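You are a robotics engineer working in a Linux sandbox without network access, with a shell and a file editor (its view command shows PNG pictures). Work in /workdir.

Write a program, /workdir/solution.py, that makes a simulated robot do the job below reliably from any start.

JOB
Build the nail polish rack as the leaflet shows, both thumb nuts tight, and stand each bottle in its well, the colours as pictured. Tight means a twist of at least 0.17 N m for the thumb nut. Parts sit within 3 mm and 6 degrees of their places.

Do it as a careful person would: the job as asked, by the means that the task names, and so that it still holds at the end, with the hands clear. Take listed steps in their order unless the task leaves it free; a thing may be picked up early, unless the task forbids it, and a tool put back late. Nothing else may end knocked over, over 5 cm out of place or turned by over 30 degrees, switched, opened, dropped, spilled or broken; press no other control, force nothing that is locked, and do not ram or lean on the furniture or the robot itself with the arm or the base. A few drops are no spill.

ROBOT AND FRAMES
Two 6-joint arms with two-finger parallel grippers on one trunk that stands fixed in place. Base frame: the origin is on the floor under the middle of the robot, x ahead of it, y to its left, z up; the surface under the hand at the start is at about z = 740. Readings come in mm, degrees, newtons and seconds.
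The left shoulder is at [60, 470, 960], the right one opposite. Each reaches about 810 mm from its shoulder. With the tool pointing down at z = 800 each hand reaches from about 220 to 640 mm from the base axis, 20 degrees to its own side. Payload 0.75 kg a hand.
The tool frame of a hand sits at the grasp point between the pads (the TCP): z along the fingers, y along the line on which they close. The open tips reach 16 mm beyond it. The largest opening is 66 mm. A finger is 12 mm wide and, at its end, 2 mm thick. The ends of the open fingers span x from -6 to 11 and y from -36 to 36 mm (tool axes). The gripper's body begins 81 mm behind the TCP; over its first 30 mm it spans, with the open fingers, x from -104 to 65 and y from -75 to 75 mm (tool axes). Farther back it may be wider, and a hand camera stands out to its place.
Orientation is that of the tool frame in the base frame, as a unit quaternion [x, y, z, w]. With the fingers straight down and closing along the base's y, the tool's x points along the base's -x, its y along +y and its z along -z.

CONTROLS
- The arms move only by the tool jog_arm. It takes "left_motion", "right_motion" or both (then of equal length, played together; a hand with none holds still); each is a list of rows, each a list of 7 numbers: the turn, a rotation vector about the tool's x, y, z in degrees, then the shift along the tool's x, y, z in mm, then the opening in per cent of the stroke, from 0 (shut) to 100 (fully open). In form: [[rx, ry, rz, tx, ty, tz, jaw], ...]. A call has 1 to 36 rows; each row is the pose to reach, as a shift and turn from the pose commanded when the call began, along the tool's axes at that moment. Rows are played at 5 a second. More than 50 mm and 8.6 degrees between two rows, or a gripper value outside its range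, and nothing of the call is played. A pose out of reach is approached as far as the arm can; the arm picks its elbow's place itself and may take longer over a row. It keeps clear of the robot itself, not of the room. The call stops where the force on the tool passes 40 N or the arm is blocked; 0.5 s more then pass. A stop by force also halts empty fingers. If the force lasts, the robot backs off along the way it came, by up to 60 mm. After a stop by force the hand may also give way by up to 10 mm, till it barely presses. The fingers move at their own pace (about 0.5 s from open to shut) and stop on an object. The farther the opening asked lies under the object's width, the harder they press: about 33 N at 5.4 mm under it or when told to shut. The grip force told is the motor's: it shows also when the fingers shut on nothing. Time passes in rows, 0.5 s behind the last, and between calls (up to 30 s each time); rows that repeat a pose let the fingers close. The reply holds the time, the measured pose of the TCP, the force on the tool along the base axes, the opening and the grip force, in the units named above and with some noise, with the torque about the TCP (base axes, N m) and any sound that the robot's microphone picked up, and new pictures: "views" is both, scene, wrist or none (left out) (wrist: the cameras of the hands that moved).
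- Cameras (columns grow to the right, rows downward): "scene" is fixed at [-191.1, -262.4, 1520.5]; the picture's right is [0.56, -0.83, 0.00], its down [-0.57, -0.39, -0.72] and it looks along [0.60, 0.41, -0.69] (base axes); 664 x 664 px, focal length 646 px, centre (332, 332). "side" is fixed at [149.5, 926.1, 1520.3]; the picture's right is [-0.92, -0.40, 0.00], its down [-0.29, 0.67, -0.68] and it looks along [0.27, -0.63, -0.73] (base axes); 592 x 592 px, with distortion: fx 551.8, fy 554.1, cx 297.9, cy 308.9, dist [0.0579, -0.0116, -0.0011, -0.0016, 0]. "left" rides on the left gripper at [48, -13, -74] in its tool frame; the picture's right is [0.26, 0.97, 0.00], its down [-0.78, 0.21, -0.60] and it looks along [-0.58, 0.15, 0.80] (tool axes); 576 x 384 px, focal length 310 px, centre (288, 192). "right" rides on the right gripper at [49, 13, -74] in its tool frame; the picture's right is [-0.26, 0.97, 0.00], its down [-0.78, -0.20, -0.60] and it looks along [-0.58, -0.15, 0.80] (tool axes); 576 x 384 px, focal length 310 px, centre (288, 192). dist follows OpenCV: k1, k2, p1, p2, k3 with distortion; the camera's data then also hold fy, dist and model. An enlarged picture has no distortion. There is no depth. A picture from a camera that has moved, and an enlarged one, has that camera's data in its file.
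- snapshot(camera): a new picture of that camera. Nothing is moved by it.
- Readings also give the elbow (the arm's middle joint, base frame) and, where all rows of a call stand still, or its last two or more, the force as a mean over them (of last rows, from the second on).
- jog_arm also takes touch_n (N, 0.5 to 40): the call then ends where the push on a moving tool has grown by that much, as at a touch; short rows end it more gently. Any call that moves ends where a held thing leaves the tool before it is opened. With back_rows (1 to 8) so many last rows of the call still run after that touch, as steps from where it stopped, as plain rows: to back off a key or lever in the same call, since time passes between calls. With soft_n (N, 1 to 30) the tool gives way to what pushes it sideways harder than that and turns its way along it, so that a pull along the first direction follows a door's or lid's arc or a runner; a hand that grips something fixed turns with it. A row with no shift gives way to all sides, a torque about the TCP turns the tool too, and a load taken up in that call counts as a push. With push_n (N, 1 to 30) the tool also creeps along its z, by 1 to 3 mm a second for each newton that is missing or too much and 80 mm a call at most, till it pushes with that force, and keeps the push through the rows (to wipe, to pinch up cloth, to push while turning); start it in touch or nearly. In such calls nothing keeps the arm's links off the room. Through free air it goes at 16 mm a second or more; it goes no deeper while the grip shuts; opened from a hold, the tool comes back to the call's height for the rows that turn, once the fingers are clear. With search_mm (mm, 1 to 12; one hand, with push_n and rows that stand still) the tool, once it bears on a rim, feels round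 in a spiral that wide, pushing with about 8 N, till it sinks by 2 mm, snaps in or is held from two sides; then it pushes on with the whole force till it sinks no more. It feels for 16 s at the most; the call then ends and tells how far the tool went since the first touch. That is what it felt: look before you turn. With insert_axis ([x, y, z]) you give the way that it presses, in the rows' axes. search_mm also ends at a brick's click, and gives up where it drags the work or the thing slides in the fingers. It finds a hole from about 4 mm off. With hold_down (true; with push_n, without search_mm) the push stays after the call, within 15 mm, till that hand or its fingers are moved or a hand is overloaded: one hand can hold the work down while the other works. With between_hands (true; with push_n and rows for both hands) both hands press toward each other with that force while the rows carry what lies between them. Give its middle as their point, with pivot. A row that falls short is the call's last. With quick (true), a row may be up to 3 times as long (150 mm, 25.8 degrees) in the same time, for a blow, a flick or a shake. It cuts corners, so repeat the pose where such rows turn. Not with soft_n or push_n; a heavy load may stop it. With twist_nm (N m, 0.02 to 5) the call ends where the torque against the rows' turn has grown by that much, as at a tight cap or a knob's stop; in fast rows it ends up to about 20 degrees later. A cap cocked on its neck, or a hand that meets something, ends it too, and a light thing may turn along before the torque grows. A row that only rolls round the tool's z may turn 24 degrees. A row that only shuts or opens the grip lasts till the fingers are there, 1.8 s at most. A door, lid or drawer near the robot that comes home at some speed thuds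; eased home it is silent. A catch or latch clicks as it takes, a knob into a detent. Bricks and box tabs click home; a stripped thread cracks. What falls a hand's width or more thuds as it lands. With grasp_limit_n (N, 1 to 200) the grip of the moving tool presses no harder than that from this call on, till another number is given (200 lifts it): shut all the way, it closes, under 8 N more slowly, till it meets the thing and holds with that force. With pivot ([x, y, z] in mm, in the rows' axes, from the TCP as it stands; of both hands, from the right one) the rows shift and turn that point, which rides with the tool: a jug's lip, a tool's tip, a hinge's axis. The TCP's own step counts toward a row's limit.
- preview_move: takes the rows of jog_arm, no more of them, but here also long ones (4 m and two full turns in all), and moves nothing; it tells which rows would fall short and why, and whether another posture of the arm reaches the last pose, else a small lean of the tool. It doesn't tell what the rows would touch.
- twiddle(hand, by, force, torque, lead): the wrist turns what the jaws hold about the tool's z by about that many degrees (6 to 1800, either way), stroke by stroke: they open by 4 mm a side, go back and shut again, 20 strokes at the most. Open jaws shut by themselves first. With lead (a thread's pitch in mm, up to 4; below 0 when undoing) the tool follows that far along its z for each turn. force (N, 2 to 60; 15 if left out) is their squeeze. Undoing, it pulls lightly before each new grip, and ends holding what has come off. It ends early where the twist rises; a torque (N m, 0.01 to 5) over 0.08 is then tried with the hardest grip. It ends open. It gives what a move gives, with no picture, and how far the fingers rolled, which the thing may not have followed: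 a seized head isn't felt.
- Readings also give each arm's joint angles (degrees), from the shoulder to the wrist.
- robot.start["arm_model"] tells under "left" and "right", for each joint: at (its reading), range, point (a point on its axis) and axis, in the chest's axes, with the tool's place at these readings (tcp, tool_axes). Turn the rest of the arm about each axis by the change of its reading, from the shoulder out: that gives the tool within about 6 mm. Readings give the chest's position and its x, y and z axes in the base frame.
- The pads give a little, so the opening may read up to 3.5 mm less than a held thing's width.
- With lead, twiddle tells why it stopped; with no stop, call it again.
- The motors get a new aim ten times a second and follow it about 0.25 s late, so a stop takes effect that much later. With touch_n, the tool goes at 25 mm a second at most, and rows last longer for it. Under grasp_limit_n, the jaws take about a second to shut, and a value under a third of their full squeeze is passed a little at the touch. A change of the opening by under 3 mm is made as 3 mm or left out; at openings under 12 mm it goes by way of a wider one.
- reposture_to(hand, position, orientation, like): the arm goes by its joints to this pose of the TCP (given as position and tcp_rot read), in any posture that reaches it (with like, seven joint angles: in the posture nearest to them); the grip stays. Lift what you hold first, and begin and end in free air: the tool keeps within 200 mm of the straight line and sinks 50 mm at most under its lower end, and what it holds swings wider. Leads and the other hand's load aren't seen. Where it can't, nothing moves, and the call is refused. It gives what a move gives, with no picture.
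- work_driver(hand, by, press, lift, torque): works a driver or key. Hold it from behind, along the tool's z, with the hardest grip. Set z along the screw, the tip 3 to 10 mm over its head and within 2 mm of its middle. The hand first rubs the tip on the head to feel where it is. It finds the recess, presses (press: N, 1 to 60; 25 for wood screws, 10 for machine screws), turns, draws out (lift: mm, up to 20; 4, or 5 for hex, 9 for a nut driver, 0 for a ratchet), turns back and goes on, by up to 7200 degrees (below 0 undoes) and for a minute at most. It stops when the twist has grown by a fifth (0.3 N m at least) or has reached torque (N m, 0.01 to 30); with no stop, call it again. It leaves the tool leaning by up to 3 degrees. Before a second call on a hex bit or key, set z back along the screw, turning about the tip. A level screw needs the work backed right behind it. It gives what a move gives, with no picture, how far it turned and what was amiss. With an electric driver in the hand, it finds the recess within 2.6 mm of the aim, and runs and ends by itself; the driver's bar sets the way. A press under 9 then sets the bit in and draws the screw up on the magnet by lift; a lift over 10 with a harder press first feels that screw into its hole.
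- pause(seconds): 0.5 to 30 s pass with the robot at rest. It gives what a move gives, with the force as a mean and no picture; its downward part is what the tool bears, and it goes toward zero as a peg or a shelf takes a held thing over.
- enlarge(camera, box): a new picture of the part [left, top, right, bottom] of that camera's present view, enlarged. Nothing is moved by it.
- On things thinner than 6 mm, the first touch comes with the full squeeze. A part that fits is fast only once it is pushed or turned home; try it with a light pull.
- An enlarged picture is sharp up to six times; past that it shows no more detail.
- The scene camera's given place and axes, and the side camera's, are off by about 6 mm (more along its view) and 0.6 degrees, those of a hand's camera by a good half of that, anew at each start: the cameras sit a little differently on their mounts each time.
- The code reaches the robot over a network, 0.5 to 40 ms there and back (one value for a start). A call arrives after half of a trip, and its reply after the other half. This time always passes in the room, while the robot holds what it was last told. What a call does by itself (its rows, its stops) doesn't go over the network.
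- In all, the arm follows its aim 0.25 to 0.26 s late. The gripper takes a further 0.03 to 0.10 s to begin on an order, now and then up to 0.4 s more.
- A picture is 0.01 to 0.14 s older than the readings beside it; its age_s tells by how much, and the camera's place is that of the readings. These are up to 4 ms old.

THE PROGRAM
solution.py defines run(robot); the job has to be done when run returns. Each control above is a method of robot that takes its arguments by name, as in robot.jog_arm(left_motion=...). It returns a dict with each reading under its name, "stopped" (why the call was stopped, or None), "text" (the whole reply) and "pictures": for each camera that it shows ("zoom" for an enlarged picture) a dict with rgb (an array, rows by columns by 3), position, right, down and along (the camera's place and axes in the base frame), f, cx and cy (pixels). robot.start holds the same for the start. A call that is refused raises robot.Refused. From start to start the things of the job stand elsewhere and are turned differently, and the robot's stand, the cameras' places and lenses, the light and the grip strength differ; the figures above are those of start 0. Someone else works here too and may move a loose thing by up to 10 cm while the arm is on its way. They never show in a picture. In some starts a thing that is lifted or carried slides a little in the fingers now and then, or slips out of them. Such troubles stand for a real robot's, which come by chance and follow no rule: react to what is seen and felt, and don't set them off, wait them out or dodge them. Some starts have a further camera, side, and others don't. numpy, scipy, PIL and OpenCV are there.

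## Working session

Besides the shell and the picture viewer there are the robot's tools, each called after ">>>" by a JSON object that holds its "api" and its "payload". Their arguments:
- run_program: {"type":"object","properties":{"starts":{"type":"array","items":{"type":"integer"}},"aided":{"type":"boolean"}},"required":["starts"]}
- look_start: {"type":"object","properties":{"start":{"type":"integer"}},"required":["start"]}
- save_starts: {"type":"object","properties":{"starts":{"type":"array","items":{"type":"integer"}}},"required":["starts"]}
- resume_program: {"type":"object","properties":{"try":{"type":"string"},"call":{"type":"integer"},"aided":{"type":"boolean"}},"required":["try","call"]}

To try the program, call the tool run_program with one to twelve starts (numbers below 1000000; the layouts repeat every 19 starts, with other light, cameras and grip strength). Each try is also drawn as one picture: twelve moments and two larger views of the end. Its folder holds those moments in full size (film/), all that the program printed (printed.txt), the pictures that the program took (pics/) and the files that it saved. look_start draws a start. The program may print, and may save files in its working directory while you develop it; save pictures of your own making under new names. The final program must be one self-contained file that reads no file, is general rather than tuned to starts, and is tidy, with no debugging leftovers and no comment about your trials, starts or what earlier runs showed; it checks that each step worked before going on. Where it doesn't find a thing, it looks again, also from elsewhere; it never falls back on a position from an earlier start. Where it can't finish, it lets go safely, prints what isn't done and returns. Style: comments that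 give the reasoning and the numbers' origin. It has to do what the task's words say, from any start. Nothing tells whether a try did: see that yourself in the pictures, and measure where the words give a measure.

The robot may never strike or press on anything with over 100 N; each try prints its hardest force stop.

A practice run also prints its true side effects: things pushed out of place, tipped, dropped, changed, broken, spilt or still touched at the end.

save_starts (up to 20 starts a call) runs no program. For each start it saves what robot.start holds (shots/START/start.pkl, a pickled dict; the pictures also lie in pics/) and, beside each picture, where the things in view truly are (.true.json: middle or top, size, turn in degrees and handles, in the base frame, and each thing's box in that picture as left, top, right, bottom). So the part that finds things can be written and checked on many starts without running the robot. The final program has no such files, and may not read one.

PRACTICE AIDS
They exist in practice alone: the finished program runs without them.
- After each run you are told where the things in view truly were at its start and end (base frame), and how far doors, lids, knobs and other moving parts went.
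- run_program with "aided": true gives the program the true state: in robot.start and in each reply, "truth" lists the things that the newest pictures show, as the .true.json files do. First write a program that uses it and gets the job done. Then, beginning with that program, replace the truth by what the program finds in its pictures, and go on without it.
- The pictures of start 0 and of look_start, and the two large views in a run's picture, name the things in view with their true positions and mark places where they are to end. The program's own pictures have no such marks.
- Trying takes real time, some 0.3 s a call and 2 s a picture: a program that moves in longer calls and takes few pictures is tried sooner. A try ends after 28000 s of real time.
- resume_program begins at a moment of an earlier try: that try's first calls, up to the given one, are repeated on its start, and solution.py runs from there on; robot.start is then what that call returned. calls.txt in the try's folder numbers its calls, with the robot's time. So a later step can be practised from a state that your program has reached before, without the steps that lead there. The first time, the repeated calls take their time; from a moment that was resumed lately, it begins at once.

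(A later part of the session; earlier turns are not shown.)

```bash
cd /workdir; cat src/00_doc.py src/10_geometry.py src/20_shapes.py
```

```text
"""Builds the nail polish rack of the leaflet and stands the nine bottles in it.

The arms' readings are some degrees off and the parts fit with half a millimetre to spare, so the
hand cameras do all the measuring: edge models of the parts are fitted to their pictures, and the
sights of the base also calibrate the joints. Each part is measured again just before it is taken,
in the fingers, and in its seat; a step that hasn't worked is looked at afresh and tried again.
"""
import collections
import contextlib
import copy
import functools
import itertools
import math

import cv2
import numpy as np
from scipy.optimize import least_squares, linear_sum_assignment
from scipy.spatial.transform import Rotation

TABLE = 740.0
HANDS = ('left', 'right')
X, Y, Z = np.eye(3)


class Trouble(Exception):
    """A step has not worked; the caller looks again and retries."""


# ------------------------------------------------------------------ frames
# Poses are 4 x 4 matrices in mm; angles are in degrees throughout.

def turn(axis, angle):
    """Rotation matrix about coordinate axis 0, 1 or 2."""
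    c, s = math.cos(math.radians(angle)), math.sin(math.radians(angle))
    i, j = (axis + 1) % 3, (axis + 2) % 3
    R = np.eye(3)
    R[i, i], R[i, j], R[j, i], R[j, j] = c, -s, s, c
    return R


def frame(p=(0, 0, 0), R=None, yaw=0.0):
    T = np.eye(4)
    T[:3, :3] = turn(2, yaw) if R is None else R
    T[:3, 3] = p
    return T


def inv(T):
    return frame(-T[:3, :3].T @ T[:3, 3], T[:3, :3].T)


def put(T, points):
    return np.asarray(points, float) @ T[:3, :3].T + T[:3, 3]


def nudge(T, v):
    """T shifted by v[:3] and turned about its own origin by the rotation vector v[3:]."""
    R = cv2.Rodrigues(np.radians(np.asarray(v[3:], float)))[0]
    return frame(T[:3, 3] + v[:3], R @ T[:3, :3])


def gap(A, B):
    """The v for which nudge(B, v) is A."""
    return np.r_[A[:3, 3] - B[:3, 3],
                 Rotation.from_matrix(A[:3, :3] @ B[:3, :3].T).as_rotvec(degrees=True)]


def raised(T, dz):
    return frame(T[:3, 3] + dz * Z, T[:3, :3])


def yaw_of(T):
    return math.degrees(math.atan2(T[1, 0], T[0, 0]))


def lean_of(T):
    return math.degrees(math.acos(np.clip(T[2, 2], -1, 1)))


def upright(T, z=None):
    return frame((T[0, 3], T[1, 3], T[2, 3] if z is None else z), yaw=yaw_of(T))


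def wrap(angle):
    return (angle + 180) % 360 - 180


def size(v):
    return float(np.linalg.norm(v))


def unit(v):
    return v / np.maximum(np.linalg.norm(v, axis=-1, keepdims=True), 1e-9)


def apart(A, B):
    """Distance between two poses as seen from above."""
    return size(A[:2, 3] - B[:2, 3])


def down(heading, tilt=0.0):
    """Tool axes with the fingers down. The hand camera looks towards `heading`,
    and a positive tilt swings the fingers that way too."""
    return turn(2, heading) @ np.diag([-1.0, 1, -1]) @ turn(1, -tilt)


# -------------------------------------------------------------- kinematics
# Link lengths and ranges are those of robot.start["arm_model"].

SENSE = {'left': -1, 'right': 1}
SHOULDER = {'left': np.array([60.0, 470, 960]), 'right': np.array([60.0, -470, 960])}
UPPER_ARM, FOREARM, HAND = np.array([59.55, 0, 300]), 300.0, 199.8
# Some degrees inside the ranges, so that corrections still fit. The elbow is
# straight at 11 degrees and the wrist at 0; near these the joints swing wildly.
JOINT_LOW = np.array([-165, -95, 30, -150, 12, -168])
JOINT_HIGH = np.array([165, 68.3, 160, 150, 121, 168])


def chain(hand, q):
    """Tool pose, elbow, wrist centre and the six joint axes."""
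    s = SENSE[hand]
    R1 = turn(2, s * q[0])
    R2 = R1 @ turn(1, q[1])
    R3 = R2 @ turn(1, q[2])
    R4 = R3 @ turn(2, s * q[3])
    R5 = R4 @ turn(1, q[4])
    R6 = R5 @ turn(2, s * q[5])
    elbow = SHOULDER[hand] + R2 @ UPPER_ARM
    wrist = elbow + FOREARM * R3[:, 2]
    axes = np.array([s * Z, R1[:, 1], R1[:, 1], s * R3[:, 2], R4[:, 1], s * R5[:, 2]])
    return frame(wrist + HAND * R6[:, 2], R6), elbow, wrist, axes


def azimuth(hand, point):
    """The direction in which a point lies from the shoulder."""
    return math.degrees(math.atan2(point[1] - SHOULDER[hand][1], point[0] - SHOULDER[hand][0]))


def stretch(hand, points):
    """How far points lie from the shoulder, as seen from above."""
    return np.linalg.norm(points[..., :2] - SHOULDER[hand][:2], axis=-1)


def tool_at(hand, q):
    return chain(hand, q)[0]


def jacobian(hand, q, point):
    """Shift of a point that rides on the tool, and the tool's turn, per degree of each joint."""
    _, elbow, wrist, axes = chain(hand, q)
    pivots = np.array([SHOULDER[hand], SHOULDER[hand], elbow, wrist, wrist, wrist])
    return np.vstack([np.radians(np.cross(axes, point - pivots)).T, axes.T])


def joints_for(hand, T):
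    """The elbow-up joint angles for a tool pose, or None beyond the arm's length."""
    s = SENSE[hand]
    w = T[:3, 3] - HAND * T[:3, 2] - SHOULDER[hand]
    upper, crank = size(UPPER_ARM), math.atan2(UPPER_ARM[0], UPPER_ARM[2])
    c = (w @ w - upper ** 2 - FOREARM ** 2) / (2 * upper * FOREARM)
    if abs(c) > 1:
        return None
    bend = math.acos(c)
    swing = (math.atan2(math.hypot(w[0], w[1]), w[2])
             - math.atan2(FOREARM * math.sin(bend), upper + FOREARM * c))
    waist = math.atan2(w[1], w[0])
    M = (turn(2, math.degrees(waist)) @ turn(1, math.degrees(swing + bend))).T @ T[:3, :3]
    return np.degrees([s * waist, swing - crank, bend + crank, s * math.atan2(M[1, 2], M[0, 2]),
                       math.acos(np.clip(M[2, 2], -1, 1)), s * math.atan2(M[2, 1], -M[2, 0])])


# ------------------------------------------------------------------ shapes
# A row of an edge table is: point, tangent, the normals of the two faces that
# meet there, and a flag for the rim of a hole, which is darker on its inside.

def line(a, b, face, wall=(0, 0, 0), rim=0, step=5.0):
    a, b = np.array(a, float), np.array(b, float)
    n = max(3, round(size(b - a) / step))
    inset = min(0.2, 2.0 / size(b - a))  # corners are rounded or blurred
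    points = a + (b - a) * np.linspace(inset, 1 - inset, n)[:, None]
    return np.hstack([points, np.tile(np.r_[unit(b - a), face, wall, rim], (n, 1))])


def circle(centre, r, face=Z, rim=0, n=24):
    a = np.arange(n) * 2 * np.pi / n
    out = np.c_[np.cos(a), np.sin(a), np.zeros(n)]
    return np.c_[centre + r * out, np.cross(Z, out), np.tile(face, (n, 1)),
                 -out if rim else out, np.full(n, rim)]


def rectangle(x0, x1, y0, y1, z, face=Z, rim=0, step=5.0):
    s = -1 if rim else 1
    return np.vstack([line((x0, y0, z), (x1, y0, z), face, -s * Y, rim, step),
                      line((x0, y1, z), (x1, y1, z), face, s * Y, rim, step),
                      line((x0, y0, z), (x0, y1, z), face, -s * X, rim, step),
                      line((x1, y0, z), (x1, y1, z), face, s * X, rim, step)])


def block(x0, x1, y0, y1, z0, z1):
    """A solid: its pose, its half sizes and whether it is round about its z."""
    return (frame(((x0 + x1) / 2, (y0 + y1) / 2, (z0 + z1) / 2)),
            np.array([x1 - x0, y1 - y0, z1 - z0]) / 2, False)


def post(x, y, r, z0, z1):
    return block(x - r, x + r, y - r, y + r, z0, z1)[:2] + (True,)


def moved(T, solids):
    return [(T @ S, half, is_round) for S, half, is_round in solids]


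def moved_edges(T, E):
    turned = (E[:, 3:12].reshape(-1, 3) @ T[:3, :3].T).reshape(-1, 9)
    return np.c_[put(T, E[:, :3]), turned, E[:, 12]]


class Shape:
    """Sharp edges, the outlines of turned parts (x, y, z0, r0, z1, r1), and solids."""

    def __init__(self, edges, solids, cones=()):
        self.sharp, self.solids, self.cones = np.vstack(edges), solids, list(cones)
        self.height = max(T[2, 3] + half[2] for T, half, _ in solids)

    def edges(self, T, eye):
        """The edges that face the eye when the shape has the pose T."""
        e = put(inv(T), eye)
        rows = [self.sharp]
        for x, y, z0, r0, z1, r1 in self.cones:
            d = np.array([e[0] - x, e[1] - y, 0])
            k = (r0 + (r1 - r0) * (e[2] - z0) / (z1 - z0)) / max(size(d), 1e-6)
            for s in (1, -1) if abs(k) < 0.9 else ():
                out = k * unit(d) + s * math.sqrt(1 - k * k) * np.cross(Z, unit(d))
                rows.append(line((x, y, z0) + r0 * out, (x, y, z1) + r1 * out,
                                 unit(e - (x, y, z0)), out, step=3.0))
        E = np.vstack(rows)
        sight = unit(e - E[:, :3])
        facing = np.maximum((sight * E[:, 6:9]).sum(1), (sight * E[:, 9:12]).sum(1))
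        return moved_edges(T, E[facing > 0.03])


def joined(parts):
    """One rigid shape from (shape, pose) pairs; the poses may only turn about z."""
    cones = [(*put(T, (x, y, z0)), r0, z1 + T[2, 3], r1)
             for shape, T in parts for x, y, z0, r0, z1, r1 in shape.cones]
    return Shape([moved_edges(T, shape.sharp) for shape, T in parts],
                 [solid for shape, T in parts for solid in moved(T, shape.solids)], cones)


def hidden(points, eye, solids, grow):
    """Which points have one of the solids, grown by `grow`, between them and the eye."""
    out = np.zeros(len(points), bool)
    for T, half, is_round in solids:
        p = (points - T[:3, 3]) @ T[:3, :3]
        d = (eye - T[:3, 3]) @ T[:3, :3] - p + 1e-9
        half = half + grow
        a, b = (-half - p) / d, (half - p) / d
        first, last = np.minimum(a, b).max(1), np.maximum(a, b).min(1)
        if is_round:
            dd, pd = (d[:, :2] ** 2).sum(1), (p[:, :2] * d[:, :2]).sum(1)
            root = np.sqrt(np.maximum(pd ** 2 - dd * ((p[:, :2] ** 2).sum(1) - half[0] ** 2), 0))
            first, last = np.maximum(first, (-pd - root) / dd), np.minimum(last, (root - pd) / dd)
        out |= np.maximum(first, 0) < np.minimum(last, 1)
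    return out


def clearance(points, solids):
    """Each point's distance from the nearest solid; negative inside."""
    best, columns = np.full(len(points), 1e3), np.ascontiguousarray(np.transpose(points))
    for T, half, is_round in solids:
        d = np.abs(T[:3, :3].T @ (columns - T[:3, 3:]))
        if is_round:
            d[0], d[1] = np.sqrt(d[0] ** 2 + d[1] ** 2), -1e3
        d -= half[:, None]
        best = np.minimum(best, np.sqrt((np.maximum(d, 0) ** 2).sum(0)) + np.minimum(d.max(0), 0))
    return best


# The parts of the kit, measured in close pictures. Each has its origin in the
# middle of its underside; the rack's x runs from left to right, its y to the back.
COLUMNS = (-50.0, 0.0, 50.0)
WELL_R = 15.25
BASE_FEET, BASE_TOP, FRONT_Y = 4.0, 22.0, -56.4
SLOT_X, SLOT_Y, SLOT_FLOOR = 95.0, 21.5, 10.0
STEP_LOW, STEP_HIGH, PIN_Y, PIN_TOP, STUD_TOP = 42.2, 88.2, 24.0, 58.0, 117.0
TIER_TOP, WELL_DEPTH, NUT_TOP, BOTTLE_TOP = 18.0, 10.0, 13.0, 78.0
HOLDER_X, HOLDER_FLOOR, HOLDER_TOP = 33.0, 6.0, 17.0

BASE = Shape(
    [rectangle(-115, 115, -82.5, 82.5, BASE_TOP, step=7), rectangle(-115, 115, -82.5, 82.5, BASE_FEET, -Z, step=10)]
    + [circle((x, FRONT_Y, BASE_TOP), WELL_R, rim=1) for x in COLUMNS]
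    + [rectangle(x - 6.4, x + 6.4, SLOT_Y - 48.4, SLOT_Y + 48.4, BASE_TOP, rim=1) for x in (-SLOT_X, SLOT_X)],
    [block(-115, 115, -82.5, 82.5, BASE_FEET, BASE_TOP)])

SIDE = Shape(
    [line((s * 5.85, a, h), (s * 5.85, b, h), Z, s * X, step=3)
     for s in (-1, 1) for a, b, h in ((-47.8, 0, STEP_LOW), (0, 47.8, STEP_HIGH))]
    + [line((s * 5.85, y, a), (s * 5.85, y, b), s * X, out * Y, step=4) for s in (-1, 1)
       for y, a, b, out in ((-47.8, 0, STEP_LOW, -1), (0, STEP_LOW, STEP_HIGH, -1), (47.8, 0, STEP_HIGH, 1))]
    + [line((-5.85, y, h), (5.85, y, h), Z, out * Y, step=1)
       for y, h, out in ((-47.8, STEP_LOW, -1), (0, STEP_HIGH, -1), (47.8, STEP_HIGH, 1))]
    + [line((s * 5.85, -47.8, 0), (s * 5.85, 47.8, 0), -Z, s * X) for s in (-1, 1)]
    + [circle((0, PIN_Y, STUD_TOP + 0.3), 2.0, n=14), circle((0, -PIN_Y, PIN_TOP), 1.75, n=10)],
    [block(-6, 6, -48, 48, 0, STEP_LOW), block(-6, 6, 0, 48, 0, STEP_HIGH),
     post(0, -PIN_Y, 3, STEP_LOW, PIN_TOP), post(0, PIN_Y, 3, STEP_HIGH, STUD_TOP)],
    [(0, -PIN_Y, STEP_LOW, 3, PIN_TOP - 2, 3), (0, PIN_Y, STEP_HIGH, 3, STUD_TOP - 2, 3)])

TIER = Shape(
    [rectangle(-110, 110, -22, 22, TIER_TOP), rectangle(-110, 110, -22, 22, 0, -Z, step=8)]
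    + [circle((x, 0, TIER_TOP), WELL_R, rim=1) for x in COLUMNS]
    + [circle((x, 0, TIER_TOP), 3.5, rim=1, n=12) for x in (-SLOT_X, SLOT_X)],
    [block(-110, 110, -22, 22, 0, TIER_TOP)])

NUT = Shape([circle((0, 0, NUT_TOP), 11.8, n=32), circle((0, 0, NUT_TOP), 3.2, n=16),
             circle((0, 0, 5.3), 12.4, -Z), circle((0, 0, 0), 6.8, -Z), circle((0, 0, 0), 3.2, -Z, 1, n=16)],
            [post(0, 0, 12.3, 5, NUT_TOP), post(0, 0, 7, 0, 5)])

BOTTLE = Shape(
    [circle((0, 0, BOTTLE_TOP - 0.3), 6.3, n=20), circle((0, 0, 43), 8.3, -Z), circle((0, 0, 35), 14.4, n=32),
     circle((0, 0, 0.7), 14.4, -Z)],
    [post(0, 0, 14.5, 0, 35), post(0, 0, 11.5, 35, 40), post(0, 0, 8, 40, 58), post(0, 0, 7, 58, BOTTLE_TOP)],
    [(0, 0, 1, 14.5, 35, 14.5), (0, 0, 43, 8.3, 77, 6.8)])

HOLDER = Shape([rectangle(-52, 52, -58, 58, HOLDER_TOP), rectangle(-52, 52, -58, 58, 0, -Z, step=8)],
               [block(-52, 52, -58, 58, 0, HOLDER_TOP)])
IN_HOLDER = [frame((x, 0, HOLDER_FLOOR)) for x in (-HOLDER_X, HOLDER_X)]

# The leaflet is an A3 sheet that leans back by 30 degrees on a stand; its origin is the middle of its foot.
LEAFLET = Shape([line((0, -210, 0), (0, 210, 0), -X)],
                [block(0, 300, -212, 212, 0, 20)] + moved(frame(R=turn(1, 30)), [block(0, 10, -212, 212, 0, 302)]))
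TABLE_WIDTH = 1300.0
```

```bash
cd /workdir; cat src/30_fitting.py src/40_find.py
```

```text
# ---------------------------------------------------- fitting shapes to pictures

def finger_hulls(opening):
    """Convex pieces of both fingers (blade and knuckle), as corners in the tool frame."""
    blade = ((16.3, -2.5, 7.5, 0, 2.5), (-34, -20.5, 18, 5, 23.5), (-60, -30, 23, 7.5, 26))
    knuckle = ((-33, 0, 23, 5, 26), (-44, 0, 28, 5, 28), (-60, 0, 28, 7, 28))
    return [np.array([(x, s * (opening / 2 + y), z) for z, x0, x1, y0, y1 in piece
                      for x in (x0, x1) for y in (y0, y1)])
            for s in (-1, 1) for piece in (blade, knuckle)]


def finger_shape(opening):
    """The straight outlines of the fingers, as measured in the hand cameras' pictures."""
    edges = []
    for s in (-1, 1):
        y = s * opening / 2
        edges += [line((-2.3, y, 16), (7.25, y, 16), -s * Y, Z, step=1.2),
                  line((-2.3, y, 16), (-20.35, y + s * 4.95, -34), -s * Y, -X, step=2.5),
                  line((7.25, y + s * 2.4, 16), (14.67, y + s * 17.52, -20), X, s * Y, step=2)]
    return Shape(edges, [block(0, 0, 0, 0, 0, 0)])


class Shot:
    """A picture and the believed pose T of its camera."""

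    def __init__(self, picture, T):
        self.rgb, self.T = np.asarray(picture['rgb']), T
        self.f = picture['f']
        self.centre = np.array([picture['cx'], picture['cy']]) - 0.5  # to pixel indices
        self.fine = cv2.GaussianBlur(self.rgb.astype(np.float32), (0, 0), 0.8)
        self.fine *= 150 / np.percentile(self.fine[::4, ::4, 1], 85)  # evens out the exposure
        self.cover([])

    @property
    def eye(self):
        return self.T[:3, 3]

    def tones(self):
        """Logarithms of the colours against the table's, which is the commonest light grey."""
        pixels = self.fine[::3, ::3][self.free[::3, ::3] > 0] + 1
        greyness = pixels.max(1) / pixels.min(1)
        grey = pixels[greyness <= max(1.35, np.percentile(greyness, 10))]
        table = np.median(grey[grey[:, 1] >= np.median(grey[:, 1])], 0)
        return np.log(self.fine / table + 0.03).astype(np.float32)

    def seen_from(self, T):
        """The same picture with its camera's pose given in the frame T."""
        other = copy.copy(self)
        other.T = inv(T) @ self.T
        return other

    def project(self, points):
        p = (points - self.eye) @ self.T[:3, :3]
        return p[..., :2] / np.maximum(p[..., 2:], 5.0) * self.f + self.centre

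    def cover(self, hulls):
        """Leaves out the picture's border, and what these convex things take of it with 2 pixels to spare."""
        self.free = np.pad(np.ones(np.subtract(self.rgb.shape[:2], 4), np.uint8), 2)
        for points in hulls:
            hull = cv2.convexHull(np.round(self.project(points)).astype(np.int32))
            cv2.fillConvexPoly(self.free, hull, 0)
            cv2.polylines(self.free, [hull], True, 0, 4)

    def read(self, image, uv):
        """Values of an image at sub-pixel places; zero outside."""
        grid = uv.reshape(len(uv), -1, 2).astype(np.float32)
        return cv2.remap(image, grid, None, cv2.INTER_LINEAR).reshape(uv.shape[:-1] + image.shape[2:])

    def sees(self, points):
        return self.read(self.free, self.project(points)) > 0

    def across(self, E):
        """Pixels of edge points and their normals in the picture, towards the second face."""
        uv = self.project(E[:, :3])
        t = unit(self.project(E[:, :3] + 0.1 * E[:, 3:6]) - uv)
        n = np.c_[-t[:, 1], t[:, 0]]
        side = ((self.project(E[:, :3] + 0.1 * E[:, 9:12]) - uv) * n).sum(1)
        return uv, np.where(side[:, None] < 0, -n, n)

    def visible(self, shape, T, others=()):
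        E = shape.edges(T, self.eye)
        E = E[self.sees(E[:, :3])] if len(E) else E
        # Own solids are shrunk so that they don't hide their own edges; others
        # are grown by the doubt about their place.
        return E[~hidden(E[:, :3], self.eye, moved(T, shape.solids), -0.7)
                 & ~hidden(E[:, :3], self.eye, others, 1.2)]

    def find_edges(self, E, reach):
        """For each edge point the offset (pixels) and the strength of the best step near it."""
        uv, n = self.across(E)
        s = np.arange(-reach - 1, reach + 1.01, 0.5)
        rays = uv[:, None] + s[:, None] * n[:, None]
        along = np.c_[-n[:, 1], n[:, 0]][:, None]
        profile = sum(self.read(self.fine, rays + k * along) for k in (-1.2, 0, 1.2)) / 3
        step = step_strength(profile[:, 2:] - profile[:, :-2], E[:, 12:] > 0)
        s = s[1:-1]
        peak = (step[:, 1:-1] >= step[:, :-2]) & (step[:, 1:-1] >= step[:, 2:])
        # The root keeps a faint near edge from losing to a strong one farther off.
        merit = peak * np.sqrt(np.maximum(step[:, 1:-1] - 1.5, 0)) * np.exp(-(s[1:-1] / reach) ** 2)
        k, i = merit.argmax(1) + 1, np.arange(len(E))
        a, b, c = step[i, k - 1], step[i, k], step[i, k + 1]
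        offset = s[k] + 0.25 * np.clip((a - c) / np.minimum(a - 2 * b + c, -1e-3), -1, 1)
        return uv, n, offset, b * (merit.max(1) > 0) * (self.read(self.free, uv + offset[:, None] * n) > 0)

    def slopes(self, blur):
        soft = cv2.GaussianBlur(self.fine, (0, 0), blur)
        return [cv2.Sobel(soft, cv2.CV_32F, *d, scale=blur / 8) * self.free[..., None] for d in ((1, 0), (0, 1))]

    def agreement(self, E, slopes, uv):
        """How well the edge points lie on steps of their direction, for each column of trial pixels."""
        n = self.across(E)[1]
        gx, gy = (self.read(slope, uv) for slope in slopes)
        nx, ny = n[:, :1, None], n[:, 1:, None]
        step = step_strength(gx * nx + gy * ny, E[:, 12:] > 0) - np.linalg.norm(gy * nx - gx * ny, axis=2)
        return np.clip(step, 0, 10).mean(0)

    def best_shift(self, E, reach):
        """The shift (pixels) that suits the most edge points."""
        blur = max(1.0, reach / 16)
        s = np.arange(-reach, reach + 0.1, blur)
        shifts = np.stack(np.meshgrid(s, s), -1).reshape(-1, 2)
        score = self.agreement(E, self.slopes(blur), self.project(E[:, :3])[:, None] + shifts)
        return shifts[np.argmax(score * (1 - 0.15 * (shifts ** 2).sum(1) / reach ** 2))]


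def step_strength(change, is_rim):
    return np.where(is_rim, -change.sum(-1) / math.sqrt(3), np.sqrt((change ** 2).sum(-1)))


class Fit:
    """A fitted pose T, the picture's information on it, and the share, number and contrast of the edges found."""

    def __init__(self, T, info=np.zeros((6, 6)), share=0.0, count=0, contrast=0.0):
        self.T, self.info, self.share, self.count, self.contrast = T, info, share, count, contrast

    def good(self, share=0.55, count=25):
        return self.share >= share and self.count >= count


def fit(shot, shape, prior, doubt, others=(), search=0.0, start=None):
    """Fits a shape's pose to a picture.

    `doubt` holds the six standard deviations of the prior pose, along the axes
    of the picture's frame. `search` (mm) first tries shifts up to that far.
    """
    T = prior if start is None else start
    stiffness = np.diag(1 / np.asarray(doubt, float) ** 2)
    result = Fit(T)
    for stage, reach in enumerate((5,) * (2 + int(search // 7)) + (4, 3, 2.5, 2, 2)):
        E = shot.visible(shape, T, others)
        if len(E) < 8:
            return Fit(prior)
        uv, n, offset, strength = shot.find_edges(E, reach)
        weight = np.clip(strength / 8, 0, 1)
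        p = (E[:, :3] - shot.eye) @ shot.T[:3, :3]
        if stage == 0 and search:
            some = E[::max(1, len(E) // 160)]
            offset = n @ shot.best_shift(some, search * shot.f / np.median(p[:, 2]))
            weight = np.ones(len(E))
        g = shot.f / p[:, 2:] * np.c_[n, -(n * p[:, :2]).sum(1) / p[:, 2]] @ shot.T[:3, :3].T
        J = np.c_[g, np.radians(np.cross(E[:, :3] - T[:3, 3], g))]
        pull, v = stiffness @ gap(prior, T), np.zeros(6)
        for k in range(5):
            miss = offset - J @ v
            # Neighbouring points share their errors, so each counts as 1 px of noise.
            w = weight / (1 + (miss / (reach / 4)) ** 2) if k or stage else weight
            info = J.T @ (J * w[:, None])
            v = np.linalg.solve(info + stiffness, J.T @ (w * offset) + pull)
        T = nudge(T, v)
        found = (np.abs(offset - J @ v) < 1.0) & (strength > 3.5)
        result = Fit(T, info, found.mean(), int(found.sum()), np.mean(found * np.minimum(strength, 40)))
    return result


# ---------------------------------------------------------- finding things

# Standard deviations of a pose before a picture refines it (mm, then degrees).
LOOSE = (8, 8, 0.4, 0.2, 0.2, 5)        # a thing lying on the table
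KNOWN = (2, 2, 1.2, 0.4, 0.4, 1)        # one that has just been measured
ASKEW = (6, 6, 6, 10, 10, 5)            # a part that has missed its seat
UNCALIBRATED = (20, 20, 12, 4, 4, 5)    # anything, before the joint offsets are known

# Maps of the table cover all that the arms can reach.
CELL = 2.5
GRID = np.stack(np.meshgrid(np.arange(150, 870, CELL), np.arange(-680, 860, CELL), indexing='ij'), -1)

# Each polish's tones as the hand cameras see them: red over green, blue over green, brightest.
POLISH = {'blue': (-0.25, 0.46, -0.4), 'purple': (0.31, 0.59, -0.43), 'black': (0, 0, -1.2),
          'orange': (0.57, -0.42, -0.16), 'yellow': (0.1, -0.77, -0.12), 'green': (-0.52, -0.36, -0.58),
          'red': (0.82, 0.05, -0.38), 'pink': (0.36, 0.12, -0.2), 'white': (0, -0.02, -0.23)}


def wooden(shot):
    r, g, b = cv2.split(shot.tones)
    return np.clip((g - b - 0.15) / 0.2, 0, 1) * np.clip(2 - np.abs(r - g - 0.24) / 0.09, 0, 1)


def dark(shot):
    return np.clip((-0.35 - shot.tones.max(2)) / 0.3, 0, 1) * (1 - wooden(shot))


def busy(shot):
    """How much the picture changes at each pixel; this shows even a white bottle on the grey table."""
    slopes = [cv2.Sobel(shot.tones, cv2.CV_32F, *d, scale=1 / 8) for d in ((1, 0), (0, 1))]
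    change = np.sqrt((slopes[0] ** 2 + slopes[1] ** 2).max(2))
    return np.clip((change - 0.01) / 0.03, 0, 1) * cv2.erode(shot.free, np.ones((7, 7)))


def striking(shot):
    """As `busy`, but with the inside of all that is coloured or dark."""
    r, g, b = cv2.split(shot.tones)
    return np.maximum(busy(shot), np.clip(np.maximum(np.abs(r - g) + np.abs(b - g) - 0.12, -0.5 - g) / 0.2, 0, 1))


def brightness(shot):
    return shot.tones[..., 1].copy()


def from_above(shots, likeness, z):
    """A map of what the steepest views see at the height z, and where any view sees it."""
    points, total, weights = np.dstack([GRID, np.full(GRID.shape[:2], z)]), 0, 0
    for shot in shots:
        uv = shot.project(points)
        weight = shot.read(shot.free, uv) * unit(shot.eye - points)[..., 2] ** 8
        total, weights = total + weight * shot.read(likeness(shot), uv), weights + weight
    return (total / (weights + 1e-5)).astype(np.float32), weights > 1e-4


def distances(solids, z, cells=GRID):
    """A map of the distance from the solids at the height z."""
    points = np.dstack([cells, np.full(cells.shape[:2], z)])
    return clearance(points.reshape(-1, 3), solids).reshape(cells.shape[:2])


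def footprint_cells(shape):
    """A square of map cells about the origin that holds the shape, however it lies."""
    n = math.ceil(max(size(T[:3, 3]) + size(half) for T, half, _ in shape.solids) / CELL) + 7
    s = np.arange(-n, n + 1) * CELL
    return np.stack(np.meshgrid(s, s, indexing='ij'), -1)


def guesses(shots, shape, rest, likeness, allowed):
    """Poses, best first, where a map shows the likeness inside the shape's outline and none around it.

    `rest` is the way that the shape lies on a floor at the origin.
    """
    solids = moved(rest, shape.solids)
    z, is_round = solids[0][0][2, 3], shape in (NUT, BOTTLE) and abs(rest[2, 2]) > 0.99
    seen = from_above(shots, likeness, TABLE + (2 if shape is BOTTLE and is_round else 1) * z)[0]
    yaws, scores = [0] if is_round else range(0, 180 if shape in (BASE, TIER, HOLDER) else 360, 6), []
    for yaw in yaws:
        d = distances(moved(frame(yaw=yaw), solids), z, footprint_cells(shape))
        inside, around = d < 0, (d > 4) & (d < 16)
        scores.append(cv2.filter2D(seen, -1, inside / inside.sum() - around / around.sum()))
    score, which = np.max(scores, 0) * allowed, np.argmax(scores, 0)
    peaks = np.argwhere((score > 0.12) & (score == cv2.dilate(score, np.ones((13, 13)))))
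    return [frame((*GRID[i, j], TABLE), yaw=yaws[which[i, j]]) @ rest
            for i, j in sorted(peaks, key=lambda peak: -score[tuple(peak)])]


def best_views(shots, shape, T, others, n=3):
    """The pictures that show most of a shape, and largest. Beyond 650 mm a small part fits any blotch."""
    shots = [shot for shot in shots if size(shot.eye - T[:3, 3]) < 650]
    shown = [len(shot.visible(shape, T, others)) / max(1, len(shape.edges(T, shot.eye))) for shot in shots]
    order = np.argsort([-part ** 2 / size(shot.eye - T[:3, 3]) for part, shot in zip(shown, shots)])[:n]
    return [shots[k] for k in order if shown[k] > max(0.3, 0.6 * shown[order[0]])]


def best_turn(shots, shape, T, others):
    """A map shows where a fallen part lies, but hardly which way. Returns how well its edges
    can be made to agree with a picture near T, and the pose that does so."""
    middle, best = put(T, shape.height / 2 * Z), (0, T)
    shifts = np.array(list(itertools.product(range(-22, 23, 2), range(-22, 23, 2), [0])))
    for view in best_views(shots, shape, T, others, 1):
        slopes = view.slopes(1.6)
        for yaw in range(0, 360, 8):
            turned = frame(middle, yaw=yaw) @ frame(-middle) @ T
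            E = view.visible(shape, turned, others)
            if len(E) > 24:
                E = E[::1 + len(E) // 70]
                score = view.agreement(E, slopes, view.project(E[:, None, :3] + shifts))
                if score.max() > best[0]:
                    best = score.max(), frame(shifts[score.argmax()]) @ turned
    return best


def confirm(shots, shape, T, others, doubt=LOOSE, search=14):
    """Fits a guess in its best views. Something unknown may hide it in some, so the best two fits count."""
    views = best_views(shots, shape, T, others, 4)
    tries = [(fit(view, shape, T, doubt, others, search), view) for view in views[:2]]
    first, view = max(tries, key=lambda attempt: attempt[0].share * attempt[0].count, default=(Fit(T), None))
    if not first.good(0.45, 20):
        return Fit(T)
    near = doubt if doubt is UNCALIBRATED else KNOWN
    fits = [first] + [fit(other, shape, first.T, near, others, 2 * near[0]) for other in views if other is not view]
    fits = sorted((found for found in fits if found.good(0, 12)), key=lambda found: -found.share)[:2]
    share = np.mean([found.share for found in fits]) - 0.05 * (len(fits) == 1)
    return Fit(first.T, first.info, share, sum(found.count for found in fits))


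def polish_seen(shots, T, others):
    """The tones of the bottle at T, from the half of its body that mirrors the least light."""
    body = put(T, np.vstack([circle((0, 0, z), r, n=16)[:, :3]
                             for z, r in ((40.3, 10), (38.5, 12.2), (30, 14.7), (20, 14.7), (10, 14.7))]))
    samples = []
    for shot in best_views(shots, BOTTLE, T, others):
        unseen = hidden(body, shot.eye, moved(T, BOTTLE.solids), -0.3) | hidden(body, shot.eye, others, 2)
        seen = body[~unseen & shot.sees(body)]
        samples += list(shot.read(shot.tones, shot.project(seen))) if len(seen) else []
    if len(samples) < 6:
        return np.full(3, np.nan)
    tones = np.array(samples)
    r, g, b = np.median(tones[tones.min(1) <= np.median(tones.min(1))], 0)
    return np.array([r - g, b - g, max(r, g, b)])


def rise_map(shots, solids, axis):
    """How much lighter the table gets along an axis of the map, away from the known things."""
    light, seen = from_above(shots, brightness, TABLE)
    usable = cv2.erode((seen & (distances(solids, TABLE + 8) > 12)).astype(np.uint8), np.ones((7, 7)))
    return np.clip(np.roll(light, -2, axis) - np.roll(light, 1, axis), -0.15, 0.15) * usable


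def best_line(image, xs, length):
    """The line across the table, between two distances, along which a map is largest; its x points away."""
    best, middle = (-np.inf, None), GRID.mean((0, 1))
    for yaw in np.arange(-18, 18.1, 0.75):
        places = (GRID - middle) @ turn(2, yaw)[:2, :2].T + middle
        index = ((places - GRID[0, 0]) / CELL).astype(np.float32)
        score = cv2.blur(cv2.remap(image, index[..., 1], index[..., 0], cv2.INTER_LINEAR), (round(length / CELL), 1))
        score[(places[..., 0] < xs[0]) | (places[..., 0] > xs[1]) | (np.abs(places[..., 1]) > 900 - length * 0.7)] = -np.inf
        if score.max() > best[0]:
            best = score.max(), frame((*places[np.unravel_index(score.argmax(), score.shape)], TABLE), yaw=yaw)
    return best[1]


def find_table(shots, base):
    """The table as a tall solid. It is lighter than the floor before it and at both its ends."""
    solids = moved(base, BASE.solids)
    edge = best_line(rise_map(shots, solids, 0), (150, base[0, 3] - 50), 1000)
    ahead = (GRID[:, 0, 0] > edge[0, 3] + 30) & (GRID[:, 0, 0] < edge[0, 3] + 400)
    rise, ys = rise_map(shots, solids, 1)[ahead].mean(0), GRID[0, :, 1]
    rise = cv2.blur(rise[:, None], (1, 3))[:, 0]
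    middle = max(np.arange(-200, 300, CELL), key=lambda y: np.interp(y - TABLE_WIDTH / 2, ys, rise, 0, 0)
                 - np.interp(y + TABLE_WIDTH / 2, ys, rise, 0, 0)) - edge[1, 3]
    return moved(edge, [block(0, 900, middle - TABLE_WIDTH / 2, middle + TABLE_WIDTH / 2, -1e3, 1e3)])


def find_leaflet(shots, base, solids):
    """The leaflet's foot is a thin shadow with the white margin beyond it."""
    return best_line(rise_map(shots, solids, 0), (base[0, 3] + 60, 860), 420)
```

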